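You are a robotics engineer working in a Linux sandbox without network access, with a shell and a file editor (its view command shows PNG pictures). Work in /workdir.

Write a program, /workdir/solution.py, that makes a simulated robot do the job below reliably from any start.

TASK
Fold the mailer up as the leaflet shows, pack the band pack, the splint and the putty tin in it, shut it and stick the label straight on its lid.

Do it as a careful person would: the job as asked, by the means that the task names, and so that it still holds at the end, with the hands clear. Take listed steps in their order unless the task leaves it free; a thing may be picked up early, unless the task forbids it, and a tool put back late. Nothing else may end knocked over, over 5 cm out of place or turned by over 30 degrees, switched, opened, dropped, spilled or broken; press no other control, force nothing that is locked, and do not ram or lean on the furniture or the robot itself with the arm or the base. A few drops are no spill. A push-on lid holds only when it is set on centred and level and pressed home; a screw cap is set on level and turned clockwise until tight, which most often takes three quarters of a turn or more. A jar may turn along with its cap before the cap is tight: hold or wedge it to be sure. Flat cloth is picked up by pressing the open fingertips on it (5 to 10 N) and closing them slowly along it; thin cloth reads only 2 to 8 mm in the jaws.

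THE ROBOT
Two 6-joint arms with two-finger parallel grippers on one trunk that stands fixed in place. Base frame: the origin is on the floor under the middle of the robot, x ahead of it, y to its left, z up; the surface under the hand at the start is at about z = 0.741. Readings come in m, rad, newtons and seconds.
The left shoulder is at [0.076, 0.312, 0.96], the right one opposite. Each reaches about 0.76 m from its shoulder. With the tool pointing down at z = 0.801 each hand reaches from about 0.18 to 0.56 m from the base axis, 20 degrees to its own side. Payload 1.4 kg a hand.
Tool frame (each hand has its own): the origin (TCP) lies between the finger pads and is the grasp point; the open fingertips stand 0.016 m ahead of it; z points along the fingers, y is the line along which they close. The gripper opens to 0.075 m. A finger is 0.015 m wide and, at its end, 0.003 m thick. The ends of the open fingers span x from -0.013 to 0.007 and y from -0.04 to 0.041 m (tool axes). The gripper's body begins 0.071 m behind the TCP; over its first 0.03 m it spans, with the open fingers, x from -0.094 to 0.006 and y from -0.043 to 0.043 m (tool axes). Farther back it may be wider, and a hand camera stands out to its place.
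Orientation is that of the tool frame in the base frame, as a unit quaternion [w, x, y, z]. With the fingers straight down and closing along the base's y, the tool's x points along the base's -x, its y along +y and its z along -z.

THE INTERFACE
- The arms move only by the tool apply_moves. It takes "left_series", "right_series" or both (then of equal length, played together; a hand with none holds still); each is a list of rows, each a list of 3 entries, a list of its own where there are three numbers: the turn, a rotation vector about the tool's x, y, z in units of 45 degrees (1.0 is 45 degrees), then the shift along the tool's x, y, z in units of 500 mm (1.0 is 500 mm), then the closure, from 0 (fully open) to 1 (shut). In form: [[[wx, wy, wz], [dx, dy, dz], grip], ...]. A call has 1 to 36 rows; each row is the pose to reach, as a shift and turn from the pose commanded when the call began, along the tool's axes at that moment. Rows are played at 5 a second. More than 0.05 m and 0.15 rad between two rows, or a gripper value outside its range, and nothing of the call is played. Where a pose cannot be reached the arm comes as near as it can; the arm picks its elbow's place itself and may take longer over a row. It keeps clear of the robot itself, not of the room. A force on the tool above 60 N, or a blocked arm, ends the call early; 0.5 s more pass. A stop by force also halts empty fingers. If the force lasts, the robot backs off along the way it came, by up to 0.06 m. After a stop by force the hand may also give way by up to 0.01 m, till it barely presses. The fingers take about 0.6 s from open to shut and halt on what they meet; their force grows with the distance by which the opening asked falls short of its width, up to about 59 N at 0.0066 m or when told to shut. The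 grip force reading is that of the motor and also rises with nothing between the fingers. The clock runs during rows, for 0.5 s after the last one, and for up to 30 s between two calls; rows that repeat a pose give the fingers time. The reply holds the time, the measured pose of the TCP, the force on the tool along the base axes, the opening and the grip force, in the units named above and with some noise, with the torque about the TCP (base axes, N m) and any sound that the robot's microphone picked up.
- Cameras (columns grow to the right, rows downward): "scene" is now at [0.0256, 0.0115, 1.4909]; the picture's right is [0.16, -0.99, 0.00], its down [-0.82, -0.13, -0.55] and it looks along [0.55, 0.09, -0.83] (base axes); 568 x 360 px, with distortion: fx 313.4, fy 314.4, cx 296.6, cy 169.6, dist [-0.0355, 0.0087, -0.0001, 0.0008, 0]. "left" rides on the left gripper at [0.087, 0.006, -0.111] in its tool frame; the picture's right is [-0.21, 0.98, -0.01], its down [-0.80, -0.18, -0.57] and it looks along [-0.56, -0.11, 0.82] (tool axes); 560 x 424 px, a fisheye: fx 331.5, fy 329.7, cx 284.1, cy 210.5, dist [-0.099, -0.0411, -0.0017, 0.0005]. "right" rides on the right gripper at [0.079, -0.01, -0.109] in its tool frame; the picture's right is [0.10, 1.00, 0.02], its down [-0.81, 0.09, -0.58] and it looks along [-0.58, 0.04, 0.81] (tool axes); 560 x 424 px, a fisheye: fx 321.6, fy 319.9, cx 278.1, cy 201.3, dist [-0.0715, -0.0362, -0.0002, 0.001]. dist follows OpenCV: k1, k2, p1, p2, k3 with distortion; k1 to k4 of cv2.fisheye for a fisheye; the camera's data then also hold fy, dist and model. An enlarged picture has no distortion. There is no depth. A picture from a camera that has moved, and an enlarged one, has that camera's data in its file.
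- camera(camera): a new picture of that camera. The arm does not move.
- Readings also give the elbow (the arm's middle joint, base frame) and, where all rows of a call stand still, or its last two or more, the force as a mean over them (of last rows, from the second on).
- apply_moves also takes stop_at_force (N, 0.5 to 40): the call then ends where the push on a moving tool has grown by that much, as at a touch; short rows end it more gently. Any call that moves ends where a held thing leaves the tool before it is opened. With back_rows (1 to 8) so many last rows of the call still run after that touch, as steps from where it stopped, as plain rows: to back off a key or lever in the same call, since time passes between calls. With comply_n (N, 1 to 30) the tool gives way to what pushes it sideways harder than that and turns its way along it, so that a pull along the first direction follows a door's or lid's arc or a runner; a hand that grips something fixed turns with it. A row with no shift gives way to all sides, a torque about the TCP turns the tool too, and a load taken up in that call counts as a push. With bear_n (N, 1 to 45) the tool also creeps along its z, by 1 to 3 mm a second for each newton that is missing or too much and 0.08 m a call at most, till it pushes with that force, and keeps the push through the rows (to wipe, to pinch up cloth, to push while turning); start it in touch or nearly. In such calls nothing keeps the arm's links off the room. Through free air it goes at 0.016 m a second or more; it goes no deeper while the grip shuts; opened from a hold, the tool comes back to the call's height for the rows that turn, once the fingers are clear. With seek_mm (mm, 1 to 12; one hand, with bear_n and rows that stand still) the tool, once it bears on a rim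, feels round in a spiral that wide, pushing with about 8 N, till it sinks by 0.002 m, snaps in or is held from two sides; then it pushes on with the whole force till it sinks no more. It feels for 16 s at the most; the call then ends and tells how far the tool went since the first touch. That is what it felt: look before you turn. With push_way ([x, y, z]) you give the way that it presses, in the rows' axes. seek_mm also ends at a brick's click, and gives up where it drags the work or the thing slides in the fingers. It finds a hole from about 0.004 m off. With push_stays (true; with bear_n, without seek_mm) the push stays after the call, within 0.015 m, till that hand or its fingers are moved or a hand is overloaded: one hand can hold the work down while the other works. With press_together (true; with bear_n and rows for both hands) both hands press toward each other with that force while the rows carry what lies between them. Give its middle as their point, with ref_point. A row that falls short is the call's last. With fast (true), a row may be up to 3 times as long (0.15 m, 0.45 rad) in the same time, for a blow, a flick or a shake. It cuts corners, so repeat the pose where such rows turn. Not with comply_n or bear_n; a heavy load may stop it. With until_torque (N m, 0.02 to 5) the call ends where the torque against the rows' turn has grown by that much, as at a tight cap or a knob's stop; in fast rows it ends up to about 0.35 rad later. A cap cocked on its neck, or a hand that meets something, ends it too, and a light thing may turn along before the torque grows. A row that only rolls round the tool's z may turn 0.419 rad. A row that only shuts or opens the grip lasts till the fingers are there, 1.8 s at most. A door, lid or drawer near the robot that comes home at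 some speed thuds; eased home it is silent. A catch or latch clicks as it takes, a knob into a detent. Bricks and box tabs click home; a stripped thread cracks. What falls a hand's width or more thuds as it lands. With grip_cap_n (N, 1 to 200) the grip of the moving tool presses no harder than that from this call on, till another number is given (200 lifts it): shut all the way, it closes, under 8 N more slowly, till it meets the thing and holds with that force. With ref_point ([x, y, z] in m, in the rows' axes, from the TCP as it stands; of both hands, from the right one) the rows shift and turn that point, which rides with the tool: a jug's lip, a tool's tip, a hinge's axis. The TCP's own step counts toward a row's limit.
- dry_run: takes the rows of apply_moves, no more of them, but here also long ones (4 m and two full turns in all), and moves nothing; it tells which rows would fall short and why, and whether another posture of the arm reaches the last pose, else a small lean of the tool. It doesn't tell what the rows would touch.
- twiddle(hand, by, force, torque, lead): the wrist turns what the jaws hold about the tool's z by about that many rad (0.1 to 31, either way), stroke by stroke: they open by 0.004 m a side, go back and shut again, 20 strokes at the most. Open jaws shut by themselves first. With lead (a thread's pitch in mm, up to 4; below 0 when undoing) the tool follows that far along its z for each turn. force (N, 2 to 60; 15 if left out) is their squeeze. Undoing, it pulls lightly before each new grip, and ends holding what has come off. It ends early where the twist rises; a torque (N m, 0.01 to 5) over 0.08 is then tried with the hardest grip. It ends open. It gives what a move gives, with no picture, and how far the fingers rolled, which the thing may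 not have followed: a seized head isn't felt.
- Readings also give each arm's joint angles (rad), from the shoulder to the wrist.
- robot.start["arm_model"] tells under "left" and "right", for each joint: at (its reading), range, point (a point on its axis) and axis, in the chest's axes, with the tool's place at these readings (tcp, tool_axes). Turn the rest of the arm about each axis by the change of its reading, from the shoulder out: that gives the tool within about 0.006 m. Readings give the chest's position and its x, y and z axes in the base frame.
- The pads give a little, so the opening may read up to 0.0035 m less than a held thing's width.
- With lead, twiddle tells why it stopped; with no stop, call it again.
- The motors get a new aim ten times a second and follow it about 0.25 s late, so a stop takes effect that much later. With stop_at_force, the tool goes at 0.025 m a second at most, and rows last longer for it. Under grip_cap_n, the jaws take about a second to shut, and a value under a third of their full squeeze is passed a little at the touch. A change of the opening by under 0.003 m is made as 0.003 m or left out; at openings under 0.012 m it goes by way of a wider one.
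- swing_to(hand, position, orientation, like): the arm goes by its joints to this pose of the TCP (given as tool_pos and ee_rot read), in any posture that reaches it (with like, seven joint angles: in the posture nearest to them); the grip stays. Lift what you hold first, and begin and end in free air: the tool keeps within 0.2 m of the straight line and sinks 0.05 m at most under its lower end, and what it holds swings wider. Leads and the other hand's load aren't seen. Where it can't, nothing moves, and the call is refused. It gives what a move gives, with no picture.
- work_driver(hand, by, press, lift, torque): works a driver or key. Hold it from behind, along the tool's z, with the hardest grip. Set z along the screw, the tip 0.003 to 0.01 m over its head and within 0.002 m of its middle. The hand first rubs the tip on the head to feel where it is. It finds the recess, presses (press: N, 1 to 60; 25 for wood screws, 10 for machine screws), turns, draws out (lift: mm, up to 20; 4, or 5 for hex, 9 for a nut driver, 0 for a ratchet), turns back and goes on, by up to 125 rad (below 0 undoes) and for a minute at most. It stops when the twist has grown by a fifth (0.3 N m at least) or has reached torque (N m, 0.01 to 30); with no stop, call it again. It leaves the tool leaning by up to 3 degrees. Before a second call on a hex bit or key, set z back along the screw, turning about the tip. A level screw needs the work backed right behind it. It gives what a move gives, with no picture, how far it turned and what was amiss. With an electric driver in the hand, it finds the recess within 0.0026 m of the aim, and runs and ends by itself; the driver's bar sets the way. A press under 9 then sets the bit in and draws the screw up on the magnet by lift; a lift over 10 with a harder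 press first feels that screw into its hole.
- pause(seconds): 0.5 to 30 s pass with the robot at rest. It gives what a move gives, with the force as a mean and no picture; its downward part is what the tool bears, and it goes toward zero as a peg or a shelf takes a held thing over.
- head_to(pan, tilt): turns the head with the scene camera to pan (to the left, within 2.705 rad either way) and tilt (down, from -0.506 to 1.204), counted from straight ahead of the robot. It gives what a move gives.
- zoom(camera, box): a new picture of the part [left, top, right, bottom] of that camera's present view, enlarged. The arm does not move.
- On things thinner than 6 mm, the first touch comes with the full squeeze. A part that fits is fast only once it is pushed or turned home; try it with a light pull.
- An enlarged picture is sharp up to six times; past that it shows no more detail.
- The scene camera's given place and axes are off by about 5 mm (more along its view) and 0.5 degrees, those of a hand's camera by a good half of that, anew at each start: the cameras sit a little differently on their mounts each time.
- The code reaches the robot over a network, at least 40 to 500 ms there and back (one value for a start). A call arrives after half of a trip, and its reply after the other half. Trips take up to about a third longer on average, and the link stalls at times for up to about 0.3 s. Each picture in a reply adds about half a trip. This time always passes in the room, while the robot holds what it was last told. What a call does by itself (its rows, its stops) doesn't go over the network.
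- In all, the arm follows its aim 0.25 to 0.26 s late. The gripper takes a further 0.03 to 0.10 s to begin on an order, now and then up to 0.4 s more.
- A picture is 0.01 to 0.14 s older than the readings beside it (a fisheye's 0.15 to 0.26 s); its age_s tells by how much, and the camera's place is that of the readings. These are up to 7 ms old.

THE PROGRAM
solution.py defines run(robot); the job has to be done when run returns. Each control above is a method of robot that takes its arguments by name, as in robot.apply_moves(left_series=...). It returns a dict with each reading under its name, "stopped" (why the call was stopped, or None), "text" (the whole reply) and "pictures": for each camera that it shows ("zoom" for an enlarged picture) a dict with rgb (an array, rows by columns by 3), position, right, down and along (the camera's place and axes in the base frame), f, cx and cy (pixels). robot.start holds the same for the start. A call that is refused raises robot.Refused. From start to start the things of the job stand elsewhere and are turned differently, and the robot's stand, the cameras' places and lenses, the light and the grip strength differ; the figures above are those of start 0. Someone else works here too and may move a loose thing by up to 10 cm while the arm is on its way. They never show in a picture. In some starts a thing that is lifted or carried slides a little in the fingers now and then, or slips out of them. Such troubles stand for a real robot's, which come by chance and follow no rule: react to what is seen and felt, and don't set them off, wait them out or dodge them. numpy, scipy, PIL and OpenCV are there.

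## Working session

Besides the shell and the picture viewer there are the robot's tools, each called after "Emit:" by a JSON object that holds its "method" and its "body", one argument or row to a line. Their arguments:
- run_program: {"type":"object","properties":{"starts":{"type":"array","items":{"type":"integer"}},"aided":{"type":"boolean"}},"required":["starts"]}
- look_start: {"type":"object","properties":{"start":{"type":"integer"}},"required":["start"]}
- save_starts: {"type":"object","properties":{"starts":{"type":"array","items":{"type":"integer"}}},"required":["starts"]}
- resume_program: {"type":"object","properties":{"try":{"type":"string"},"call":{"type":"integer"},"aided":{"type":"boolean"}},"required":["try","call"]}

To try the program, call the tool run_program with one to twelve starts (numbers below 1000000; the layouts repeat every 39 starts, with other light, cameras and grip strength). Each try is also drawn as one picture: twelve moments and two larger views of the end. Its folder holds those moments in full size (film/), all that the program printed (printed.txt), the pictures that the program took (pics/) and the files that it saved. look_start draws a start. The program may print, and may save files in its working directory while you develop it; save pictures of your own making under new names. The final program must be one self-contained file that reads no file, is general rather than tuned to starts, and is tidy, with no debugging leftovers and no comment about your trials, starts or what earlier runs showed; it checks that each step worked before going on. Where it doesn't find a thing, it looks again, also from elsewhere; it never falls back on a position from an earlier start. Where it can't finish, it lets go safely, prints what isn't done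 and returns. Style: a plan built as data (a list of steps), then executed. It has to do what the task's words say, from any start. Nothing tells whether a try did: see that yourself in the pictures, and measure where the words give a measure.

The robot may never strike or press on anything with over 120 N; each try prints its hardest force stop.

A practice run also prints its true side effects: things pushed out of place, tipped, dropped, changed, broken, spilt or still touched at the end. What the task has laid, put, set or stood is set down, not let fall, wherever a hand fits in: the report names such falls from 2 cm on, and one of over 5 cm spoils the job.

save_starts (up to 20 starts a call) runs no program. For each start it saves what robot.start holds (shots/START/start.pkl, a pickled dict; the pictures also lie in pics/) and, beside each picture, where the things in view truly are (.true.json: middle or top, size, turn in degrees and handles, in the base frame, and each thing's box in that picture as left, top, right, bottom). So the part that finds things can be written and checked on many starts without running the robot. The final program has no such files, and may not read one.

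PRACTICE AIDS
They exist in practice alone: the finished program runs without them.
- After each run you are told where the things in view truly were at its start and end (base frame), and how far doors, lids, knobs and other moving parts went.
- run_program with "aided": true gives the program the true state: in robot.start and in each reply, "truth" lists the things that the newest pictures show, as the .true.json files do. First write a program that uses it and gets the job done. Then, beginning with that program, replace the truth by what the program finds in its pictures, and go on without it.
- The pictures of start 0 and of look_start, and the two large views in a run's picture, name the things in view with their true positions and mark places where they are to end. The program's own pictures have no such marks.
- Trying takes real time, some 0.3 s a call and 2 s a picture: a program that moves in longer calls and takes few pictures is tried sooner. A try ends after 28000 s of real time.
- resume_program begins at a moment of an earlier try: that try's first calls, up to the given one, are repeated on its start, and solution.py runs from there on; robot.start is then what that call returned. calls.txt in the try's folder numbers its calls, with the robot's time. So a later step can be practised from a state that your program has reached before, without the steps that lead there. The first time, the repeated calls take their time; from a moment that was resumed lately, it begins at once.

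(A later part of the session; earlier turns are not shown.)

```bash
cd /workdir && cat tools/trk.py; grep -n "^BENDS" -A6 src/sight.py; python3 - <<'E'
import pickle,glob
for f in sorted(glob.glob('runs/143_*/bads.pkl')):
    B=pickle.load(open(f,'rb'));print(f[5:17],[(b['call'],round(b['e'])) for b in B if b['e']>9][:14])
E
```

```text
import sys;sys.path.insert(0,'/workdir/tools')
from layouts import *
from mont import mont
def view(p):
    p=dict(p);p['rgb']=cv2.imdecode(p['rgb'],1);return View(p)
def draw(f,M,A,tag=''):
    im=np.clip(f.view.rgb[...,::-1],0,255).astype('u1').copy();P=f.places(f.state(M,A));px,_,w=f.showing(P,f.silhouette(P))
    for p in px[w>0]: cv2.circle(im,tuple(int(round(v*8)) for v in p),7,(0,0,255),-1,shift=3)
    cv2.putText(im,tag,(4,16),0,.55,(0,255,255),1);return im
FLAT={n:0. for n in PANELS}
def scene_fix(v,M):
    def parts(x): return level(x[0],x[1],x[2],x[3]),about(v.given[:3,3],(x[4],x[5],0))
    x,ok=fit_outline(v,greenness(v.rgb),lambda x:apply(inverse(parts(x)[1])@parts(x)[0],BLANK_OUTLINE),np.r_[M[:3,3],yaw_of(M),0,0],np.array([.02,.02,.015,.05,.01,.01]),(8,5,3,2))
    M,C=parts(x);return M,inverse(v.given)@C@v.given,ok.mean(),x[4:]/DEG
if __name__=='__main__':
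  bad=[]
  for st in map(int,sys.argv[1:]):
    D=pickle.load(open(f'/workdir/runs/108_start{st}/data.pkl','rb'))
    v=view(D[0]['pics'][0]);f=MailerFit(v,.741);t=time.time();M=f.unpack(f.locate(f.state(level(.4,0,0,0),FLAT),range(0,360,10)))[0]
    M,C,ok,e=scene_fix(v,M);T=D[0]['truth']['mailer'];G=M[:3,3]-T['centre'];print(st,G*1e3,yaw_of(M)/DEG-T['yaw'],ok,e*10,time.time()-t);A=FLAT
    for i,d in enumerate(D[1:],1):
        v=view(d['pics'][0]);v.pose=v.given@C;t=time.time();f=MailerFit(v,M[2,3]);prev=D[i-1]['angles']
        exp={**A,**{n:a for n,a in d['guess'][1].items() if abs(a-prev.get(n,0))>1}}
        M,A,q=f.track(d['guess'][0],*([A,exp] if exp!=A else [A]));T=d['truth'].get('mailer',T)
        tr={TRUE_NAMES[n[7:]]:u['now'] for n,u in d['truth'].items() if 'now' in u}
        er={n:A[n]-a for n,a in tr.items() if n.split()[-1] not in('top','inner')}
        for h in HANDS:
            if h+' top' in tr and h+' inner' in tr: er[h+' inner']=rolled(A,h)-rolled(tr,h)
        big=' '.join(f'{SHORT[n]}{tr[n]:.0f}{e:+.0f}' for n,e in er.items() if abs(e)>2.5)
        print(i,d['tag'][:12],(M[:3,3]-T['centre']-G)[:2]*1e3,'%.1f q%.2f %.1fs'%(yaw_of(M)/DEG-T['yaw'],q,time.time()-t),'F%.0f B%.0f'%(A['front'],A['back']),big)
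        if any(abs(e)>6 for e in er.values()): bad.append(draw(f,M,A,f'{st}/{i} {big}'))
  if bad: mont(bad[:6],'/workdir/tmp/m.jpg',3,.8)
93:BENDS = {"back": (0, 112), "lid": (-12, 96), "front": (0, 115), "tuck": (-8, 110),
94-         **{f"{hand} {name}": span for hand in HANDS for name, span in (
95-             ("outer", (0, 92)), ("rolled", (0, 182)), ("front ear", (-16, 120)), ("back ear", (-16, 120)), ("wing", (-8, 112)))}}
96-LOWERED = 36  # the angle from which the lid hides its flaps
97-BEND_INDEX = {name: 3 + k for k, name in enumerate(BENDS)}
98-
99-
143_start197 [(429, 15), (442, 9), (686, 61)]
143_start200 [(643, 66), (653, 68), (662, 68), (671, 68)]
143_start202 [(768, 89), (770, 108), (771, 99), (772, 99), (773, 99), (774, 99)]
143_start205 [(274, 84), (290, 84), (305, 86), (320, 86), (334, 87)]
143_start208 [(893, 24), (909, 23), (925, 23)]
143_start213 [(224, 15), (237, 15)]
143_start218 [(272, 83), (286, 84), (302, 86), (318, 86), (333, 86)]
```

```bash
cd /workdir && cat tools/lidv.py | head -20; sh p.sh <<'E'
from lidv import load
from trk import draw
from mont import mont
np.set_printoptions(formatter={'float':lambda v:'%.0f'%v},linewidth=200)
print(load.__code__.co_varnames)
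E
```

```text
import sys,json,glob,pickle;sys.path[:0]=['tools','.']
from solution import *
from builtins import print
from pic import zoomfile
def load(run,call):
    f=zoomfile(run,call);d=json.load(open(f[:-3]+'json'));d['rgb']=cv2.imread(f)[...,::-1];return View(d)
if __name__=='__main__':
  for f in sorted(glob.glob('runs/120*/bads.pkl')):
    run=f.split('/')[1]
    for b in [b for b in pickle.load(open(f,'rb')) if b['guesses'][-1]['lid']>30][:1]:
        v=load(run,b['call']);v.pose=b['pose']
        A={**b['guesses'][0],'lid':70,'tuck':100}
        M,A,c=MailerFit(v,b['height'],{**b['locked'],**{n:A[n] for n in('tuck','left wing','right wing')},'front':89.5,'back':90.5}).track(b['mailer'],[b['guesses'][0],A],b['turns'])
        angles=np.arange(36,93,.25);across=np.array([(x,244,0) for x in (*range(-84,-50),*range(64,84))])*MM
        P=np.array([apply(M@folded({'back':90.5,'lid':a})['lid'],across) for a in angles]);sh=hues(sample(v.rgb,v.project(P)))
        st=np.linalg.norm(np.median(sh[8:]-sh[:-8],axis=1),axis=1)
        print(run,'%.0f %.2f'%(A['lid'],c),' '.join('%d'%(100*st[k:k+8].max()) for k in range(0,len(st),8)))
('run', 'call', 'f', 'd')
```

```bash
cd /workdir && cat > tools/bads.py <<'E'
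import sys;sys.path[:0]=['tools','.']
from lidv import *
from trk import draw
from mont import mont
def bad(run,call):
    b=[b for b in pickle.load(open(f'runs/{run}/bads.pkl','rb')) if b['call']==call][0]
    v=load(run,call);v.pose=b['pose'];return MailerFit(v,b['height'],b['locked']),b
E
sh p.sh <<'E'
from bads import *
ims=[]
for run,call,n in (('143_start205',274,'left front ear'),('143_start218',272,'left front ear'),('143_start213',224,0),('143_start202',768,0)):
    f,b=bad(run,call);M,A,c=f.track(b['mailer'],b['guesses'],b['turns']);T=b['truth']
    print(run,c,{SHORT[k]:(round(A[k]),round(t)) for k,t in T.items() if abs(A[k]-t)>5})
    if n:
        x=f.state(M,A);o=[]
        for a in range(-10,110,5):
            y=x.copy();y[BEND_INDEX[n]]=a;o.append(f.score(y,2.1)-f.score(x,2.1))
        print(np.array(o))
        for g in b['guesses']:
            y,d=f.refine(f.locate(f.state(b['mailer'],g),b['turns']));print(g[n],y[BEND_INDEX[n]],f.score(y),d)
    im=draw(f,M,A);ims.append(cv2.resize(im[130:310,90:330],None,fx=2,fy=2) if n else cv2.resize(im,(480,360)))
mont(ims,'tmp/m.png',2,1)
E
```

```text
Traceback (most recent call last):
  File "/workdir/tmp/t.py", line 7, in <module>
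    f,b=bad(run,call);M,A,c=f.track(b['mailer'],b['guesses'],b['turns']);T=b['truth']
        ~~~^^^^^^^^^^
  File "/workdir/tools/bads.py", line 6, in bad
    b=[b for b in pickle.load(open(f'runs/{run}/bads.pkl','rb')) if b['call']==call][0]
                              ~~~~^^^^^^^^^^^^^^^^^^^^^^^^^^^^^
FileNotFoundError: [Errno 2] No such file or directory: 'runs/143_start205/bads.pkl'
```

View /workdir/tmp/m.png

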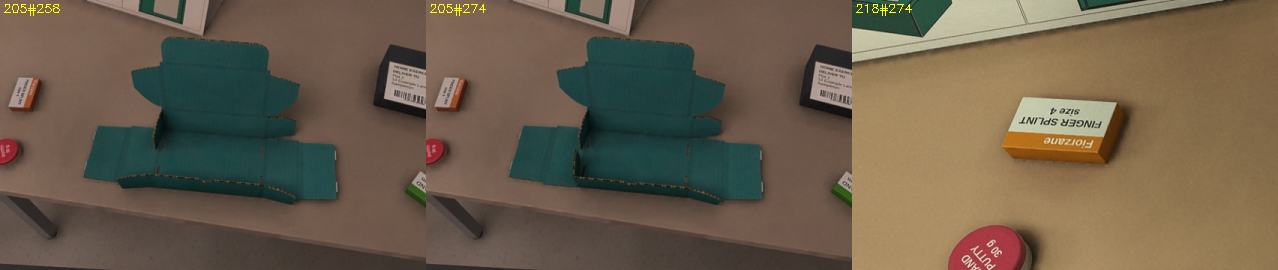

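```bash
cd /workdir && sed -i "s#f'runs/#f'/workdir/runs/#" tools/bads.py && echo "import os;os.chdir('/workdir')" >> tools/bads.py && python3 tmp/t.py
```

```text
143_start205 0.9539308963445168 {'Lfe': (-2, 82), 'Rt': (1, 6)}
[-11 -5 3 -1 -2 -2 -2 -1 -2 -2 -2 -2 2 -1 -2 -2 -2 -1 1 5 3 1 -0 -1]
-8.454798405394396 -1.9984302175803847 1480.396494012689 ['back', 'left front ear']
75 75.16045520363073 1478.5462562836249 ['back', 'left front ear']
143_start218 0.9543805080352514 {'Ri': (11, 5), 'Rt': (1, 6), 'Lfe': (-1, 82)}
[-14 -7 0 -4 -5 -4 -4 -4 -5 -5 -4 -4 -1 -1 -5 -4 -4 -4 -2 2 1 -2 -3 -4]
-7.275324644090898 -1.167736385559623 1423.495261543706 ['left front ear']
75 75.25548930403257 1420.752005309685 ['left front ear']
143_start213 0.9436619718309859 {'Lfe': (-16, -31)}
143_start202 0.8281568228105907 {'tuck': (91, 1)}
```

View /workdir/tmp/m.png

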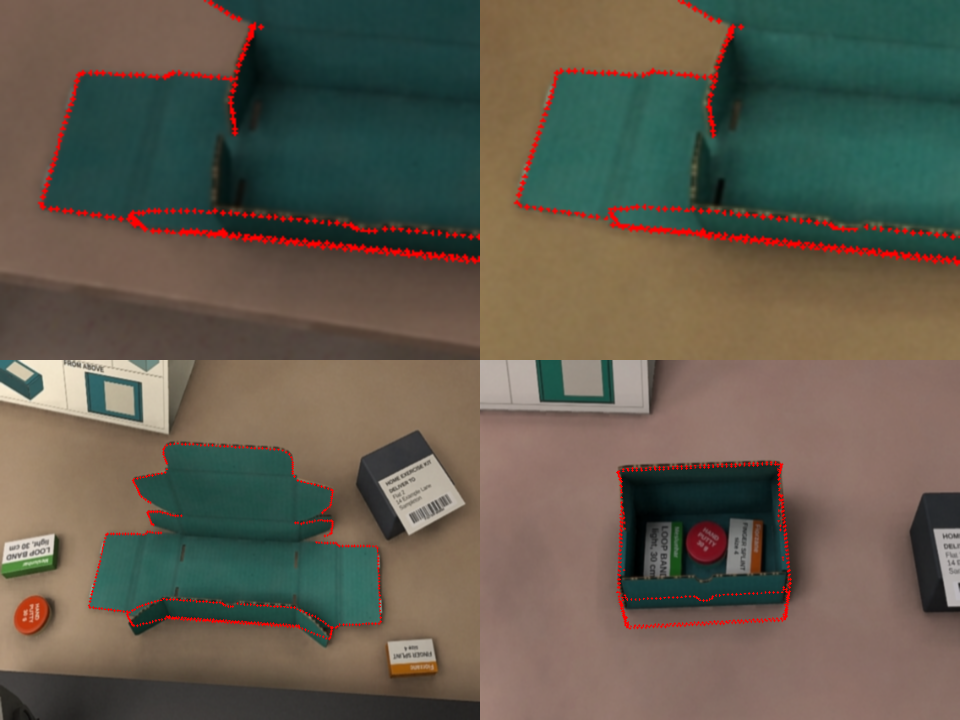

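```bash
cd /workdir && X=' ([LR][fb]e)=[-0-9(!)]+|MOVED (band|splint|putty)[^;]*' W=420 sh s.sh 143_start202 "lock the left" | head -12; echo == 231;  X=' ([LR][fb]e)=[-0-9(!)]+|MOVED (band|splint|putty)[^;]*' W=330 sh s.sh 143_start231 "lock the left" | head -4; for r in 202 231; do awk '/^STEP/{p=($0~"lock the right")} p&&/not at/' runs/143_start$r/log.txt | sed -E 's/.*\] -?[0-9]+ //' | sort | uniq -c | sort -rn | head -4; done
```

```text
@#440] lock left side (0); F=87 B=86 Lo=52 Li=26 Ro=42 Ri=27; >> heard: click, click seat_side; F=87 B=87 Ro=39 Ri=26
#485] lock right side (0); DRAG 3 to [372 40 760] -90; F=88 B=88 Ro=41 Ri=28; DRAG 3 to [397 -5 760] -98; F=88 B=88 Ro=41 Ri=29; DRAG 3 to [391 40 760] -94; F=88 B=88 Ro=41 Ri=30; DRAG 3 to [404 -5 760] -98; F=88 B=88 Ro=41 Ri=29;PRINT Could not lock right side: there is no place for mailer where hands have room @bring_to>best_place.; F=88 B=88 Ro=40 Ri=28
#560] lock right side (1);PRINT Could not lock right side: there is no place for mailer where hands have room @bring_to>best_place.; F=88 B=88 Ro=40 Ri=28
#564] lock right side (2); DRAG 5 to [434 123 760] -97; F=88 B=88 Lw=3 Ro=38 Ri=29; >> heard: click, click seat_side; 
#615] pack band pack (0); DRAG 4 to [410 40 760] -90; ; ; 
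#669] pack splint (0); ; 
#691] pack putty tin (0); MOVED mailer [9 -5 0] -3 ; ; 
#710] bend lid's wings (0); MOVED mailer [4 1 0] -1 ; ; ; Lw=52 Rw=50
#722] fold left wing (0); Lw=91 Rw=50
#741] fold right wing (0); Lw=91 Rw=90
#758] bend tuck flap (0); MOVED mailer [1 2 4] -1 ; ; ; MOVED mailer [91 7 7] 11 ; ; ; ; MOVED mailer [-28 14 -11] -1 ; ; ; ; lid=68 tuck=100(!1) Lw=74(!90)
#770] fold left wing (1);PRINT Could not fold left wing: left hand has no reach at stop 0 of its stroke @fold_wing>plan>plan_stroke.; lid=68 tuck=100(!1) Lw=74(!90)
== 231
@#386] lock left side (0); F=89 B=85 lid=6 Lo=52 Li=27 Ro=33 Ri=37(!45); >> heard: click, click lock_side; F=87 B=87 lid=5 Ro=31 Ri=45
#414] lock right side (0); DRAG 2 to [416 85 749] -98; F=88 B=87 lid=5 Lw=3 Ro=30 Ri=41;PRINT Could not lock right side: there is no place for mailer where hands have room @bring_to>best_place.; F=88 B=86 lid=5 Lw=3 Ro=32 Ri=48
#429] lock right side (1);PRINT Could not lock right side: there is no place for mailer where hands have room @bring_to>best_place.; F=88 B=87 lid=5 Lw=3 Ro=31 Ri=49
#433] lock right side (2);PRINT Could not lock right side: there is no place for mailer where hands have room @bring_to>best_place.; F=88 B=87 lid=5 Lw=3 Ro=31 Ri=48
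     91 right hand has no room at stop 0 of its stroke 
     29 left hand has no room at stop 0 of its stroke hold
      8 right hand has no free way 
      3 right hand has no room at stop 1 of its stroke 
    302 left hand has no room at stop 0 of its stroke hold
     43 right hand has no room at stop 0 of its stroke 
      6 right hand has no room at stop 3 of its stroke 
```

```bash
cd /workdir && for r in 202 200; do awk '/^STEP/{p=($0~"bend the tuck")} p' runs/143_start$r/log.txt | grep -v "MOVED \(band\|splint\|putty\)" | cut -c1-170|head -9; done; sed -n '758,768p' runs/143_start202/calls.txt | tr '\n' ';'; echo; for r in runs/120_* runs/136_*; do X='MOVED (band|splint|putty)[^;]*;' W=150 sh s.sh $(basename $r) "tuck flap" "wings" | tr '\n' ' ' | grep . ; done | cut -c1-260; sh p.sh <<'E'
for run in ('143_start202','143_start200','143_start197'):
  b=rsnap(run,'bend the tuck');Mi=inverse(b.mailer);st=b.plan("left", flap_bending("left", "tuck", b.angles, 88, 45, 5, lean=8))
  print(run,pstr(b.mailer),b.angles['lid'],st.cost)
  for k in (0,1,7,12): T=st.poses[k];print('  ',apply(Mi@T,TIP)*1e3,(Mi@T)[:3,2]*9,(Mi@T)[:3,0]*9,solve_arm('left',T)[0]/DEG)
E
```

```text
STEP [1484s #758] bend the tuck flap (0) cpu 202
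   MOVED mailer [1492s] [1 2 4] -1 
   MOVED mailer [1496s] [91 7 7] 11 
   MOVED mailer [1505s] [-28 14 -11] -1 
  SEEN [1512s] [489 61 760] 95 err[1 -6] 179.7 c[83 94] 3s | lid=68 tuck=100(!1) Lw=74(!90)
STEP [1354s #619] bend the tuck flap (0) cpu 120
   MOVED mailer [1366s] [13 -18 0] 5 
   MOVED mailer [1376s] [-5 12 0] 1 
  SEEN [1383s] [405 63 742] -89 err[1 5] 0.4 c[96] 1s | lid=4 tuck=38 Lw=90 Rw=91
758 1484.2 s zoom;759 1489.6 s apply_moves;760 1491.8 s apply_moves;761 1492.8 s pause;762 1496.4 s apply_moves;763 1503.0 s pause;764 1505.4 s apply_moves;765 1506.4 s pause;766 1508.4 s apply_moves;767 1512.4 s apply_moves;768 1512.5 s zoom;
 
@#627] fold tuck flap (0); F=89 B=90 tuck=42 Lw=50 Rw=50 #637] fold tuck flap (1); F=89 B=90 tuck=100 Lw=50 Rw=50 #647] fold left wing (0); F=88 B=90 tuck=101 Lw=92 Rw=50 #663] fold right wing (0); F=88 B=91 tuck=101 Lw=92 Rw=91 #679] shut lid (0); MOVED maile
 
@#668] fold tuck flap (0); MOVED mailer [5 -2 0] -2 ; MOVED splint [5 -1 0] -1 ; MOVED putty tin [4 -1 0] -2 ; F=89 B=90 tuck=40 Lw=51 Rw=50 #678] fold tuck flap (1); F=89 B=90 tuck=98 Lw=51 Rw=50 #688] fold left wing (0); F=89 B=91 tuck=100 Lw=93 Rw=51 #705] 
 
 
@#769] fold tuck flap (0); MOVED mailer [30 -10 0] -1 ; MOVED band pack [22 -9 0] -2 ; MOVED splint [20 -10 0] -2 ; MOVED putty tin [22 -10 0] -2 ; MO #779] fold left wing (0); MOVED band pack [-13 -82 0] 14 drag>clamp>travel>follow; MOVED splint [18 -77 0] 15
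 
 
@#736] fold tuck flap (0); MOVED splint [-4 2 0] -1 ; MOVED mailer [80 87 0] 48 step_back>travel>follow; MOVED band pack [37 70 0] 50 step_back>travel #750] fold tuck flap (1); MOVED band pack [-53 -122 0] -46 ; MOVED splint [-132 -164 -1] -46 ; MOVED putty ti
 
@#645] fold tuck flap (0); F=89 B=90 tuck=41 Lw=51 Rw=48 #655] fold tuck flap (1); MOVED band pack [0 0 7] 0 drag>clamp>grip; MOVED splint [-1 0 8] -1 drag>clamp>grip; MOVED putty tin [1 -1 8] -1 drag>clamp> #679] fold left wing (0); MOVED band pack [0 69 0] 7
 
143_start202 [427 38 760] -95 -0.6781859602346139 535.7601431546998
   [-82 65 246] [8 -0 -4] [4 0 8] [-1 47 -31 82 60 -83]
   [-20 64 210] [7 -0 -6] [6 0 7] [-10 42 -22 65 50 -99]
   [-20 53 187] [4 8 -1] [8 -4 1] [-20 23 52 -66 15 -93]
   [-64 -8 257] [4 5 -6] [8 -3 3] [-13 -8 34 16 24 -96]
143_start200 [397 69 742] -95 -0.8883300714645153 186.64523701944992
   [-66 66 265] [6 -0 -7] [7 0 6] [-3 36 -27 84 40 -88]
   [-20 64 210] [6 -0 -7] [7 0 6] [-9 35 -12 65 40 -96]
   [-20 53 187] [4 8 -1] [8 -4 1] [-16 23 62 -76 19 -92]
   [-64 -8 257] [4 5 -6] [8 -3 3] [-7 -14 43 16 28 -92]
143_start197 [411 25 760] -87 -1.0111948408844742 3.844800444864678
   [-75 64 256] [7 0 -6] [-6 0 -7] [-12 28 -24 69 48 67]
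   [-20 64 210] [7 0 -6] [-6 0 -7] [-19 29 -14 51 45 58]
   [-20 53 187] [7 6 -1] [-6 7 -1] [-31 19 59 -71 16 84]
   [-87 6 243] [7 4 -4] [-6 5 -5] [-19 -16 44 5 33 71]
```

```bash
cd /workdir && cp -r src old/src_143 && python3 - <<'E'
import sys;sys.path.insert(0,'tools')
from ed import *
sub('src/motion.py',"ways += np.abs(stop.grasps[kept, None] - last_grasps)","ways[stop.grasps[kept, None] != last_grasps] = np.inf",
"# for each pose, the tool's turn on what it holds","# for each pose, the number of its grasp: that stays the same from stop to stop")
sub('src/work.py',"""grasps=np.tile(1e3 * np.concatenate([ways, ways + 10]), len(bends)),
                **{""","grasps=np.tile(np.arange(len(flat)), len(bends)), **{")
E
sed -i 's/grasps=1e3 \* np.arange/grasps=np.arange/' src/*.py; grep -n "grasps" src/pack.py src/label.py src/fold.py src/survey.py| cut -c1-220; sh b.sh; cat > tools/fmap.py <<'E'
from fsn import *
def fmap(b,f,xs=(.38,.41,.44),ys=(-.02,.04,.10),yaws=(-98,-90,-82)):
    b.things={};out=[]
    for yaw in yaws:
        s=''
        for x in xs:
            for y in ys:
                b.mailer=level(x,y,b.mailer[2,3],yaw*DEG)
                try: c=f(b);s+='%d'%min(9,c**.5)
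                except Trouble as e: s+=('H' if 'hold' in e.where else 'x' if 'reach' in e.args[0] else 'o')
            s+=' '
        out.append(s)
    return '| '.join(out)
E
sh p.sh <<'E'
from fmap import *
b=rsnap('143_start202','bend the tuck')
for over,lean in ((88,8),(82,None),(78,8),(74,14)):
  for h in HANDS: print(over,lean,h[0],fmap(b,lambda b:b.plan(h, flap_bending(h, "tuck", b.angles, over, 43, 5, lean=lean)).cost))
E
```

```text
src/pack.py:18:    return Stop(pose(None, high * MM * EZ) @ poses, costs, closure=closure_for(opening), grasps=1e3 * tilts,
src/label.py:21:                grasps=1e3 * np.resize(np.arange(len(flat)), len(turns)), **more)
src/fold.py:24:                     without=(ear,), speed=speed, grasps=np.arange(len(turns)))
src/fold.py:148:                     without=(ear,), speed=0.04, grasps=np.arange(len(turns)))
88 8 l 2ox 3xx oxx | 22o 22o 23x | 222 222 222 
88 8 r 221 122 222 | 122 222 223 | 322 o33 xoo 
82 None l 2ox 2xx oxx | 223 22o 22x | 222 222 222 
82 None r 222 222 222 | 222 222 222 | 222 o23 x44 
78 8 l 2ox 2xx oxx | 113 11o 22x | 111 111 112 
78 8 r 111 111 112 | 111 112 222 | 212 o22 x44 
74 14 l 1ox 2xx oxx | 113 11o 22x | 111 111 111 
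74 14 r 111 111 112 | 111 112 222 | 212 o22 x33 
```

```bash
cd /workdir && sed -i 's/grasps=1e3 \* /grasps=/' src/*.py && python3 - <<'E'
import sys;sys.path.insert(0,'tools')
from ed import *
f='src/shut.py'
cut(f,"def flap_bending(","def work_flaps(",'''def flap_bending(hand, flap, angles, over, rest, press):
    """Stops that take a flap of the standing lid by its faces, bend it over and let it go where it should rest."""
    s, now = SIDE[hand], angles[flap]
    skews, (radius, clear) = np.arange(20, 71, 10), (24, 88) if flap == "tuck" else (20, 65)

    def stop(angle, opening=0, back=0):
        grasp = astride(flap, *flap_spot(hand, flap, radius), {**angles, flap: angle}, [angle], 270 - s * skews,
                        closure=closure_for(opening), force=(0, 0, 0 if opening else -press), speed=0.08)
        return replace(grasp, poses=grasp.poses @ pose(None, -back * MM * EZ), costs=np.tile((skews / 30 - 1.6) ** 2, 2))

    return ([stop(now, 40, min(clear, 72)), stop(now, 40), stop(now)] + [stop(angle) for angle in np.linspace(now, over, 6)[1:]]
            + [stop((over + rest) / 2), stop(rest), stop(rest, 40), stop(rest, 40, 5), stop(rest, 40, clear)])


def flap_nipping(hand, flap, angles, over, push):
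    """Stops that roll a bent flap over with one finger and nip it against the lid."""
    lid, now = folded(angles)["lid"][:3, :3], angles[flap]
    inward, out = lid[:, 2], lid @ np.cross(EZ, PANELS[flap][2])

    def stop(angle, off=0):
        then = {**angles, flap: angle}
        place = folded(then)[flap]
        point = apply(place, np.array([*flap_spot(hand, flap, 38), 0]) * MM) / MM + off * out
        opening = 38 * math.sin(max(angle, 90) * DEG) + np.interp(angle, (110, 135, 170), (16, 7, 2))
        like = both(near(2, -out, 70), near(1, inward, np.interp(angle, (90, 150), (30, 17)), True))
        return touch(point, -place[:3, 2], like, inward, angles=then, closure=closure_for(opening), speed=0.04,
                     without=(flap, "lid"), force=-push * np.interp(angle, (now, now + 40, 130, 170), (0, 1, 0.8, 0)) * out)

    way = [stop(now, 22)] + [stop(angle) for angle in np.linspace(now, over, 7)]
    return way + eased([stop(95, 30)] + [stop(angle) for angle in (95, 115, 135, 153)])


''')
cut(f,"def bend_tuck(","def fold_wing(",'''def bend_tuck(bench, attempt):
    work_flaps(bench, bench.plan_either(lambda hand: flap_bending(hand, "tuck", bench.angles, 82, 43, 5)))


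def fold_tuck(bench, attempt):
    work_flaps(bench, bench.plan_either(lambda hand: flap_nipping(hand, "tuck", bench.angles, 172, 5)))


''')
sub(f,"wing_nipping(hand, angles))",'flap_nipping(hand, f"{hand} wing", angles, 156, 3.2))')
sub('src/work.py','''    def travel(self''','''    def plan_either(self, stops_for):
        """The stroke of the hand that makes it more easily."""
        found = []
        for hand in HANDS:
            with contextlib.suppress(Trouble):
                found.append(self.plan(hand, stops_for(hand)))
        if not found:
            raise Trouble("neither hand has reach and room for the stroke")
        return min(found, key=lambda stroke: stroke.cost)

    def travel(self''')
sub('src/plan.py','''    Step("bend the tuck flap", bend_tuck, crease("tuck"), 35, 28, TRAY),
''','','''    *[Step(f"fold the {hand} wing"''','''    Step("bend the tuck flap", bend_tuck, crease("tuck"), 30, 25, TRAY),
    Step("fold the tuck flap", fold_tuck, crease("tuck"), 85, 65, TRAY),
    *[Step(f"fold the {hand} wing"''')
E
sh b.sh; sh p.sh <<'E'
from fmap import *
b=rsnap('143_start202','bend the tuck');b.angles.update({'tuck':41,'left wing':50,'right wing':50})
for h in HANDS: print('nip',h[0],fmap(b,lambda b:b.plan(h, flap_nipping(h, "tuck", b.angles, 172, 5)).cost))
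b.angles.update({'tuck':100,'left wing':90,'right wing':90})
for h in HANDS: print('lid',h[0],fmap(b,lambda b:b.plan(h, lid_lowering(h, b.angles)).cost))
b=rsnap('143_start202','lock the right')
def lock(b,hand='right'):
    way_in = side_seating(hand, (89, 21, 20, 31, -1, 4), (95, 22, 18, 19, 1, 1), (100, 23, 18, 0, 2, 1))
    way_out = side_seating(hand, (100, 23, 19, 9, 0, 0), (95, 23, 19, 18, 1, 0), (82, 20, 30, 44, 0, 0), (78, 12, 100, 70, 0, 0))
    st=b.plan(hand, side_rolling(hand, 16, b.angles) + way_in + way_out);b.pinning([(-SIDE[hand] * x, y) for x in (25, 45, 10) for y in (0, 25)], st, press=18);return st.cost
for o,r in ((52,27),(41,28),(31,48),(50,58)):
    b.angles.update({'right outer':o,'right top':3,'right inner':r-3});print(o,r,fmap(b,lock))
E
sed -n '/^def gripper_balls/,/^def _turns/p' src/motion.py | sed -n '1,85p'
```

```text
nip l 211 221 322 | 111 211 222 | 111 111 221 
nip r 112 122 222 | 112 222 223 | 122 223 233 
lid l 333 43x 5xx | 222 333 333 | 222 222 333 
lid r 222 223 333 | 223 333 3xx | 333 45x x5x 
52 27 HHH 3HH 3HH | 22H 22H 2HH | 222 222 22H 
41 28 HHH 3HH 3HH | 22H 22H 2HH | 222 222 22H 
31 48 HHH 3HH 3HH | 22H 22H 2HH | 222 222 22H 
50 58 HHH 3HH 3HH | 22H 22H 2HH | 222 222 22H 
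def gripper_balls(T, closure):
    half = (1 - closure) * FULL_OPENING / 2 / MM
    balls = [(-44, 0, -115, 40), (86, 0, -122, 20), (50, 0, -122, 12), (15, 0, -122, 12)]
    for s in (-1, 1):
        balls += [(x, s * max(20, half + 10), -70, 33) for x in (-15, -72)]
        balls += [(-20, s * half, -32, 28), (-3, s * half, 2, 14)]
    balls = np.array(balls) * MM
    return apply(T, balls[:, :3]), balls[:, 3]


def whole_arm(hand, T, closure):
    """Balls for an arm and its gripper at one or more poses, in one list."""
    T = np.reshape(T, (-1, 4, 4))
    (a, ra), (b, rb) = arm_balls(hand, solve_arm(hand, T)[0]), gripper_balls(T, closure)
    return np.concatenate([a, b], 1).reshape(-1, 3), np.tile(np.concatenate([ra, rb]), len(T))


def from_gripper(x, y, z, closure):
    """Roughly how far points in the tool's frame are from the gripper, all in mm."""
    half = (1 - closure) * FULL_OPENING / 2 / MM
    out, ahead, wide = np.abs(y) - half, z - 16, np.abs(x + 44) - 51
    finger = np.maximum.reduce([-out, out - 27, 0.94 * (out - 2.5) + 0.35 * ahead, wide, ahead, -66 - z,
                                0.79 * ahead - 0.61 * (x + 7)])
    plate = np.maximum.reduce([wide, np.abs(y) - 43, np.abs(z + 76) - 14])
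    motor = np.maximum(np.sqrt((x + 47) ** 2 + y ** 2) - 34, np.abs(z + 120) - 35)
    camera = np.sqrt((x - np.clip(x, -20, 86)) ** 2 + y ** 2 + (z + 122) ** 2) - np.clip(x / 4, 8, 20)
    return np.minimum.reduce([finger, plate, motor, camera]), np.sqrt(x ** 2 + out ** 2 + ahead ** 2)


def nearest(centres, radii, points, reach=0.0):
    """For each set of balls, its least distance from points (or from balls with the radii in reach)."""
    flat, points = centres.reshape(-1, 3).astype(np.float32), points.astype(np.float32)
    squares = (flat ** 2).sum(1)[:, None] - 2 * flat @ points.T + (points ** 2).sum(1)
    least = (np.sqrt(np.maximum(squares, 0)) - np.float32(reach)).min(1)
    return (least.reshape(centres.shape[:2]) - radii).min(1)


class Room:
    """What one arm has to keep clear of: the table, points of things, the other arm and the robot's trunk."""

    def __init__(self, arm, table, points, other):
        self.arm, self.hand, self.load, self.table, self.points, self.other = arm, arm.hand, arm.load, table, points, other

    def from_other_arm(self, T, closure):
        (arm, arm_radii), (tool, tool_radii) = arm_balls(self.hand, solve_arm(self.hand, T)[0]), gripper_balls(T, closure)
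        return nearest(np.concatenate([arm, tool], 1), np.concatenate([arm_radii, tool_radii]), *self.other)

    def from_robot(self, T, closure):
        """The least gap to the other arm and the trunk. The robot guards its trunk by the poses that it reads."""
        q = self.arm.read_joints(T)
        parts = np.concatenate([apply(forward(self.hand, q)[0], np.array([(-44, 0, -85), (86, 0, -122)]) * MM),
                                arm_balls(self.hand, q)[0][:, [0, 2, 3, 4]]], 1)
        trunk = np.maximum(parts[..., 0] - (0.225, 0.182, 0.185, 0.205, 0.2, 0.195), parts[..., 2] - 0.96).min(1)
        return np.minimum(self.from_other_arm(T, closure), trunk) - self.arm.wariness

    def clearance(self, T, closure, touching=False):
        """The least gap at each pose. A touching tool is forgiven what is close to its fingertips."""
        arm, arm_radii = arm_balls(self.hand, solve_arm(self.hand, T)[0])
        half = (1 - closure) * FULL_OPENING / 2 / MM
        corners = [(x, s * y, z) for x in (7, -95) for s in (-1, 1) for y, z in ((half + 27, -50), (43, -66))]
        corners += [(104, 0, -118), (90, 0, -104)] + ([] if touching else [(0, -half, 17), (0, half, 17)])
        gaps = np.minimum(apply(T, np.array(corners) * MM)[..., 2].min(1), (arm[..., 2] - arm_radii).min(1))
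        gaps -= self.table + CARD
        gaps = np.minimum(gaps, self.from_robot(T, closure))
        left = np.flatnonzero(gaps > -0.02) if len(self.points) else []
        for first in range(0, len(left), 100):
            some = left[first:first + 100]
            back = inverse(T[some]).astype(np.float32) / np.float32(MM)
            x, y, z = np.moveaxis(back[:, :3, :3] @ self.points.T.astype(np.float32) + back[:, :3, 3:], 1, 0)
            away, from_tips = from_gripper(x, y, z, closure)
            if touching:
                away += np.maximum(0, 16 - 0.3 * from_tips)
            gaps[some] = np.minimum.reduce([gaps[some], away.min(1) * MM,
                                            nearest(arm[some, :6], arm_radii[:6], self.points)])
        if self.load and len(self.points) and not touching:
            gaps = np.minimum(gaps, nearest(T[:, None, :3, 3], self.load, self.points))
        return gaps

    def route(self, start, goal, closure, random):
        """Joint vectors of a free way between two poses."""
        ends = np.array([start, goal])
        end_joints, end_gaps = solve_arm(self.hand, ends)[0], self.clearance(ends, closure)
        weights = np.array([0.4, 0.4, 0.3, 0.2, 0.2, 0.12])

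        def free(a, b, margin):
```

```bash
cd /workdir && sh p.sh <<'E'
from fmap import *
b=rsnap('143_start231','lock the right')
def lock(b,spots,hand='right',**k):
    way_in = side_seating(hand, (89, 21, 20, 31, -1, 4), (95, 22, 18, 19, 1, 1), (100, 23, 18, 0, 2, 1))
    way_out = side_seating(hand, (100, 23, 19, 9, 0, 0), (95, 23, 19, 18, 1, 0), (82, 20, 30, 44, 0, 0), (78, 12, 100, 70, 0, 0))
    st=b.plan(hand, side_rolling(hand, 16, b.angles) + way_in + way_out);T=b.pinning(spots, st, press=18,**k);U=inverse(b.mailer)@T
    P.append(f"{apply(U,TIP)[:2]*1e3}z{U[:3,2]*9}x{U[:3,0]*9}");return st.cost
P=[]
print({n:pstr(inverse(b.mailer)@i.place) for n,i in b.items.items()},apply(inverse(b.mailer),b.things['feeder'].mean(0))*1e3)
for spots in ([(-x,y) for x in (25,45,10) for y in (0,25)],[(-x,y) for x in (25,45,62,75) for y in (0,25,-25,-40)]):
    P=[];print(fmap(b,lambda b:lock(b,spots)));print(*P[:7])
P=[];print(fmap(b,lambda b:lock(b,[(-100,0),(-100,-25)],height=64)));print(*P[:5])
E
```

```text
{'band pack': '[-399 -129 0] 173', 'splint': '[-332 28 0] -131', 'putty tin': '[408 56 0] 95'} [260 155 54]
HHH HHH 3HH | HHH 3HH 3HH | 3HH 33H 3HH 
[-10 25]z[4 6 -5]x[2 -6 -6] [-25 25]z[2 7 -5]x[3 -6 -6] [-10 25]z[4 6 -5]x[2 -6 -6] [-10 0]z[7 2 -5]x[-6 1 -7] [-10 0]z[7 2 -5]x[-6 1 -7] [-10 25]z[4 6 -5]x[2 -6 -6] [-25 25]z[2 6 -6]x[3 -6 -6]
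HHH HHH HHH | HHH 3HH HHH | HHH HHH 3HH 
[-25 25]z[2 7 -5]x[3 -6 -6] [-25 25]z[2 6 -6]x[3 -6 -6]
333 333 333 | 333 333 333 | 333 333 333 
[-100 -0]z[2 3 -8]x[-9 3 -1] [-100 0]z[3 2 -8]x[8 -0 3] [-100 0]z[3 2 -8]x[8 -0 3] [-100 -0]z[1 1 -9]x[9 -0 1] [-100 0]z[3 2 -8]x[8 -0 3]
```

```bash
cd /workdir && python3 - <<'E'
import sys;sys.path.insert(0,'tools')
from ed import *
f='src/fold.py'
sub(f,'''def lock_side(bench''','''def clamp_front(bench, stroke):
    """Holds the tray down by its front wall, for the other hand's stroke."""
    hand, angles = OTHER[stroke.hand], bench.angles
    grasps = [astride("front", SIDE[hand] * x, -96, angles, [angles["front"]], 90 + SIDE[hand] * np.arange(0, 41, 10)) for x in (0, 20, 40)]
    bench.clamp(hand, bench.holding_pose(hand, either(grasps), [stroke], 18), 18)


def lock_side(bench''','''    bench.hold([(-SIDE[hand] * x, y) for x in (25, 45, 10) for y in (0, 25)], stroke, press=18)
''','''    if f"{OTHER[hand]} side" in bench.achieved:
        clamp_front(bench, stroke)
    else:
        bench.hold([(-SIDE[hand] * x, y) for x in (25, 45, 10) for y in (0, 25)], stroke, press=18)
''','''    return ([stop(way[0], 22, 20), stop(way[0], 14)] +''','''    clear = depth * math.sin(lean * DEG)
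    return ([stop(way[0], clear + 17, 22), stop(way[0], clear + 9)] +''')
cut('src/shut.py','def fold_wing(','def lid_lowering(','''def fold_wing(bench, attempt, hand):
    stroke = bench.plan(hand, flap_nipping(hand, f"{hand} wing", bench.angles, 156, 3.2))
    clamp_front(bench, stroke)
    work_flaps(bench, stroke)


''')
E
sh b.sh; cat >> tools/fmap.py <<'E'
def act(action,**k):
    def f(b):
        got=[]
        def halt(*a): raise StopIteration
        def plan(*a): got.append(Bench.plan(t,*a));return got[-1]
        def hp(*a):
            T=Bench.holding_pose(t,*a);U=inverse(b.mailer)@T;HP.append(f"{apply(U,TIP)[:2]*1e3}z{U[:3,2]*9}x{U[:3,0]*9}");return T
        t=copy.copy(b);t.travel=halt;t.plan=plan;t.holding_pose=hp
        try: action(t,0,**k)
        except StopIteration: pass
        return min(s.cost for s in got)
    return f
HP=[]
E
sh p.sh <<'E'
from fmap import *
for r in ('231','202'):
  b=rsnap('143_start'+r,'lock the right');th=b.things
  S.log=lambda *a:'why z' in str(a[0]) and print(*a)
  try: act(lock_side,hand='right')(b)
  except Trouble as e: print(e)
  S.log=lambda *a:0
  HP.clear();print(fmap(b,act(lock_side,hand='right')));print(*HP[9:13])
  b=rsnap('143_start'+r,'lock the left');b.angles.update(front=87,back=86)
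  HP.clear();print(fmap(b,act(lock_side,hand='left')));print(*HP[9:13])
E
```

```text
333 333 333 | 333 333 333 | 333 333 333 
[-40 -63]z[6 0 -7]x[-7 0 -6] [-40 -63]z[6 0 -7]x[-7 0 -6] [-40 -63]z[6 0 -7]x[-7 0 -6] [-40 -63]z[6 0 -7]x[-7 0 -6]
333 333 333 | 333 333 333 | 333 333 333 
[25 25]z[-2 6 -6]x[-5 -6 -4] [25 25]z[-2 6 -6]x[-5 -6 -4] [25 -0]z[-2 5 -7]x[-3 -8 -4] [25 25]z[-2 6 -6]x[-5 -6 -4]
333 333 333 | 222 222 222 | 222 222 222 
[-40 -63]z[6 0 -7]x[-7 0 -6] [-40 -63]z[6 0 -7]x[-7 0 -6] [-40 -63]z[6 0 -7]x[-7 0 -6] [-40 -63]z[6 0 -7]x[-7 0 -6]
333 333 333 | 333 333 333 | 333 333 333 
[25 25]z[-2 6 -6]x[-5 -6 -4] [25 25]z[-2 6 -6]x[-5 -6 -4] [25 -0]z[-2 5 -7]x[-3 -8 -4] [25 25]z[-2 6 -6]x[-5 -6 -4]
```

```bash
cd /workdir && sed -i 's/clear + 17, 22), stop(way\[0\], clear + 9)/clear + 14, 22), stop(way[0], clear + 8)/' src/fold.py; grep -n "MOVED label\|STEP\|LABEL" runs/143_start215/log.txt | awk '/MOVED/{if(n++<3)print prev "\n" $0} /LABEL/{print} /STEP/{prev=$0}' | cut -c1-140; grep -l "MOVED label" runs/143*/log.txt; grep -n "feeder" src/*.py | cut -c1-210; cat runs/143_start215/printed.txt | tail -5 | cut -c1-300
```

```text
3:  LABEL [487 -271 816] -97 err[3 -4] -0.6 dz-1.4
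29:STEP [275s #150] lift the lid (0) cpu 18
34:   MOVED label [317s] [0 -8 13] 3 pinch>let_go
29:STEP [275s #150] lift the lid (0) cpu 18
35:   MOVED label [321s] [-242 -242 210] -59 step_back>travel>follow
37:STEP [325s #170] stand the back wall up (0) cpu 23
38:   MOVED label [335s] [17 371 -223] 296 raise_back>hold>travel>follow
runs/143_start215/log.txt
src/label.py:4:# Its frame: origin in its middle, x along its long side, y from the edge that overhangs the feeder to the far one.
src/label.py:20:    return Stop(poses, costs, SHUT, closure=closure_for(opening), without=("feeder", "lid"),
src/label.py:25:    """Stops that take the label's overhanging corner and peel it off the feeder, its outer edge first."""
src/label.py:67:    feeder = bench.label
src/label.py:69:    if gap(feeder, bench.label)[0] > 0.11:
src/label.py:70:        bench.label = feeder
src/label.py:71:        raise Trouble("the label is no longer on its feeder")
src/look.py:151:    bench.things["feeder"] = box_points(bench.label @ FEEDER_FOOT, FEEDER)
src/slide.py:46:    return distances(bench.things["feeder"], bench.things["leaflet"])
src/survey.py:155:    """About where the white label lies on its dark feeder, or None."""
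```

```bash
cd /workdir && sed -n '29,36p' runs/143_start215/log.txt | cut -c1-140; grep -n "^FEEDER" src/*.py; grep -n "def box_points" -A8 src/*.py | cut -c1-170;  sed -n '/def route/,/^def _turns/p' src/motion.py | sed -n '7,50p'; sh p.sh <<'E'
b=rsnap('143_start215','lift the lid');hand='right';st=b.plan(hand,back_lifting('right back ear',b.angles));Li=inverse(b.label)
for T in (st.poses[0],st.poses[-1]):
  for U in (T,T@DRAWN_BACK):
    r=b.room(hand,st.stops[-1].angles,tuple(PANELS)[1:]);print(apply(Li@U,TIP)*1e3,(Li@U)[:3,2]*9,(Li@U)[:3,0]*9,r.clearance(U[None],closure_for(44),True)*1e3,r.clearance(U[None],1,True)*1e3)
E
```

```text
STEP [275s #150] lift the lid (0) cpu 18
   MOVED mailer [295s] [0 40 109] 0 
   MOVED mailer [305s] [0 -19 -27] 0 
   MOVED mailer [314s] [0 -20 -61] 0 
   MOVED mailer [317s] [0 -1 -20] 0 pinch>let_go
   MOVED label [317s] [0 -8 13] 3 pinch>let_go
   MOVED label [321s] [-242 -242 210] -59 step_back>travel>follow
  SEEN [325s] [353 39 740] -90 err[6 -4] -0.3 c[97] 2s | F=79 B=47 Li=10
src/survey.py:16:FEEDER = np.array([124, 148, 75]) * MM
src/survey.py:17:FEEDER_FOOT = pose(None, (0, 0.025, -FEEDER[2]))
src/survey.py:36:def box_points(T, size, step=0.02):
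src/survey.py-37-    """Points on the sides and top of a box that stands on the origin of T."""
src/survey.py-38-    grid = np.stack(np.meshgrid(*[np.linspace(-0.5, 0.5, 2 + int(s / step)) for s in size]), -1).reshape(-1, 3)
src/survey.py-39-    grid = grid[(np.abs(grid).max(1) == 0.5) & (grid[:, 2] > -0.5)]
src/survey.py-40-    return apply(T, (grid + [0, 0, 0.5]) * size)
src/survey.py-41-
src/survey.py-42-
src/survey.py-43-def rim_of(size, round_=False):
src/survey.py-44-    """Points round a rectangle or an ellipse, and the outward direction at each."""
        def free(a, b, margin):
            q = np.linspace(a, b, 3 + int(np.linalg.norm((b - a) * weights) / 0.012))
            off_ends = np.linalg.norm((q[:, None] - end_joints) * weights, axis=2)
            wanted = np.minimum(margin, (end_gaps - 0.002 + 0.08 * off_ends).min(1))
            return np.all(self.clearance(forward(self.hand, q)[0], closure) >= wanted)

        if free(*end_joints, 0.015):
            return end_joints
        for count, spread, margin in ((60, 0.05, 0.015), (200, 0.09, 0.015), (300, 0.04, 0.008), (400, 0.1, 0.004)):
            shares = np.clip(random.uniform(-0.5, 1.5, (count, 1)), 0, 1)
            T = forward(self.hand, end_joints[0] + shares * (end_joints[1] - end_joints[0]))[0]
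            T[:, :3, 3] += (random.normal(0, 0.5, (count, 3)) + random.uniform(0, 2.5, (count, 1)) * EZ
                            - random.uniform(0, 1.5, (count, 1)) * T[:, :3, 2]) * spread
            T[:, :3, :3] = T[:, :3, :3] @ rot(random.normal(0, 2 * spread, (count, 3)))
            q, room = solve_arm(self.hand, T)
            nodes = np.vstack([end_joints, q[(room > 0.05) & (self.clearance(T, closure) > margin)]])
            lengths = np.linalg.norm((nodes[:, None] - nodes) * weights, axis=2) + 0.01
            lengths[0, 1] = lengths[1, 0] = 0
            tried = set()
            for _ in range(150):
                before = dijkstra(lengths, indices=1, return_predecessors=True)[1]
                if before[0] < 0:
                    break
                way = [0]
                while way[-1] != 1:
                    way.append(before[way[-1]])
                for a, b in zip(way, way[1:]):
                    if (a, b) not in tried and not free(nodes[a], nodes[b], margin):
                        lengths[a, b] = lengths[b, a] = 0
                        for node in {a, b} - {0, 1}:
                            lengths[node] *= 1.15
                            lengths[:, node] *= 1.15
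                        break
                    tried.add((a, b))
                else:
                    return nodes[way]
        raise Trouble(f"the {self.hand} hand has no free way")


def _turns():
[-179 -64 -51] [-6 -2 -6] [2 -9 1] [12] [12]
[-133 -48 -8] [-6 -2 -6] [2 -9 1] [-5] [4]
[-175 -77 -7] [-8 -1 -3] [3 -6 -6] [6] [6]
[-115 -70 17] [-8 -1 -3] [3 -6 -6] [4] [12]
```

```bash
cd /workdir && grep -h ">>" runs/143_*/log.txt | grep -v click | sed -E 's/\[[0-9]+s\]//; s/\(the readings.*one//; s/; the commanded pose is now the measured one//; s/out of reach, approached as far as the arm can//' | cut -c1-190; grep -n "^LABEL" src/*.py; grep -n "things" src/pack.py src/look.py | cut -c1-190; python3 - <<'E'
import sys;sys.path.insert(0,'tools')
from ed import *
sub('src/motion.py','''    swing: float = 42''','''    draws_back: bool = False  # whether the open fingers have to come or go along their own line here
    swing: float = 42''','''        if np.any(stop.force) and len(kept):
            gaps =''','''        if stop.draws_back and len(kept):
            gaps = np.minimum(gaps, room.clearance(T[kept] @ DRAWN_BACK, closure_for(44), touching=True))
        if np.any(stop.force) and len(kept):
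            gaps =''','''def near(axis''','''def pinching(stops):
    return [replace(stop, draws_back=k in (0, len(stops) - 1)) for k, stop in enumerate(stops)]


def near(axis''','FULL_OPENING = 75 * MM\n','FULL_OPENING = 75 * MM\nDRAWN_BACK = pose(None, -0.055 * EZ)\n')
sub('src/work.py','DRAWN_BACK = pose(None, -0.065 * EZ)\n','')
sub('src/fold.py','''    return [by_handle(hand, handle, {**angles, crease: angle, "lying": lying}, not angle, 40)
            for angle in (0, 10, 20, 30, *np.linspace(38 if handle == "front" else 46, last, 6))]''','''    return pinching([by_handle(hand, handle, {**angles, crease: angle, "lying": lying}, not angle, 40)
                     for angle in (0, 10, 20, 30, *np.linspace(40 if handle == "front" else 46, last, 6))])''',
'''    return [stop(*station) for station in (''','''    return pinching([stop(*station) for station in (''','(16, 58, 5), (8, 48, 9))]','(16, 58, 5), (8, 48, 9))])',
'either(grasps), [stroke]','either(pinching(grasps)), [stroke]')
sub('src/slide.py','''[by_handle(hand, handle, bench.angles, taking=True),
                                         *carried_along(bench, by_handle(hand, handle, bench.angles), frames[1:count])])''','''pinching([by_handle(hand, handle, bench.angles, taking=True),
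                                                  *carried_along(bench, by_handle(hand, handle, bench.angles), frames[1:count])]))''',
'''    gaps = from_fixtures(bench)[swept].min(1)
    costs = legs.sum(1) + 0.01 * (legs > 0).sum(1) + 20 * np.maximum(0, min(0.025, gaps.max()) - gaps)
''','''    steps = np.repeat(legs / counts, counts, 1)
    lag = np.clip(start[2] - np.unwrap(yaw_of(frames)), -8 * DEG, 8 * DEG)  # the card trails a turn of its handle
    trailing = frames @ about(PANELS[handle_of(bench)][3].mean(0), lag[..., None] * EZ)
    gaps = np.minimum(*(far[cells_swept(bench, poses)].min(2)[:, 1:] for poses in (frames, trailing)))
    costs = np.sum(steps * (1 + (np.maximum(0, 0.03 - gaps) / 0.008) ** 2), 1) + 0.01 * (legs > 0).sum(1)
''','''    frames = frames_through(bench, stations, (6, 10, 6))
    swept = cells(apply(frames.reshape(-1, 4, 4), outline_of(bench)).reshape(len(frames), -1, 3))
''','''    counts, far = (6, 10, 6), from_fixtures(bench)
    frames = frames_through(bench, stations, counts)
    swept = cells_swept(bench, frames)
''','[swept].min(1) < 0.012','[swept].min((1, 2)) < 0.012','def way_to(','''def cells_swept(bench, frames):
    return cells(apply(frames.reshape(-1, 4, 4), outline_of(bench)).reshape(*frames.shape[:-2], -1, 3))


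def way_to(''')
E
grep -n "^def about" -A5 src/core.py; grep -n "^def yaw_of" -A2 src/core.py; grep -n "^def distances" -A8 src/*.py | cut -c1-160;  grep -n "^def cells" -A4 src/*.py | cut -c1-160
```

```text
   >>  stopped (right hand): the force on the tool passed its limit at 60 N   crease_wall>wait
   >>   left hand : row 2 (row 2: the arm would meet the other arm; short by 0.012 m and 0.017 rad) step_back>travel>follow
   >>  stopped in row 3 (left hand): the held thing left the tool  begin>travel>follow
   >>  stopped in row 5 (left hand): the held thing left the tool  begin>travel>follow
   >>   left hand : row 11 (row 11: the arm would meet the other arm; short by 0.009 m and 0.017 rad) prise_ear
   >>   left hand : row 13 (row 13: the arm would meet the other arm; short by 0.005 m and 0.0 rad) bend_over
src/label.py:6:LABEL_SEAT = pose(None, LID_TOP + 8 * MM * EX)
src/survey.py:15:LABEL = np.array([110, 92, 0]) * MM
src/pack.py:74:    taken = [cloud for other, cloud in bench.things.items() if other != name]
src/pack.py:120:    del bench.things[name]
src/look.py:151:    bench.things["feeder"] = box_points(bench.label @ FEEDER_FOOT, FEEDER)
src/look.py:162:    bench.things["leaflet"] = standing_things(bench.eyes.whole, bench.mailer[2, 3],
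src/look.py:163:                                              [*bench.things.values(), *(apply(bench.mailer, panel[3]) for panel in PANELS.values())])
83:def about(point, vector):
84-    """A turn by a rotation vector about a line through a point."""
85-    R = rot(vector)
86-    return pose(R, point - R @ np.asarray(point, float))
87-
88-
60:def yaw_of(T):
61-    return math.atan2(T[1, 0], T[0, 0])
62-
src/survey.py:28:def distances(*clouds):
src/survey.py-29-    """For each cell of the table, how far it is from the nearest of some points, seen from above."""
src/survey.py-30-    free = np.ones(GRID.shape[:2], np.uint8)
src/survey.py-31-    for cloud in clouds:
src/survey.py-32-        free[cells(cloud)] = 0
src/survey.py-33-    return np.minimum(cv2.distanceTransform(free, cv2.DIST_L2, 5), 1000) * CELL
src/survey.py-34-
src/survey.py-35-
src/survey.py-36-def box_points(T, size, step=0.02):
src/slide.py:94:def cells_swept(bench, frames):
src/slide.py-95-    return cells(apply(frames.reshape(-1, 4, 4), outline_of(bench)).reshape(*frames.shape[:-2], -1, 3))
src/slide.py-96-
src/slide.py-97-
src/slide.py-98-def way_to(bench, goal):
--
src/survey.py:23:def cells(points):
src/survey.py-24-    index = np.clip(((points - GRID[0, 0])[..., :2] / CELL).round().astype(int), 0, np.array(GRID.shape[:2]) - 1)
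src/survey.py-25-    return index[..., 0], index[..., 1]
src/survey.py-26-
src/survey.py-27-
```

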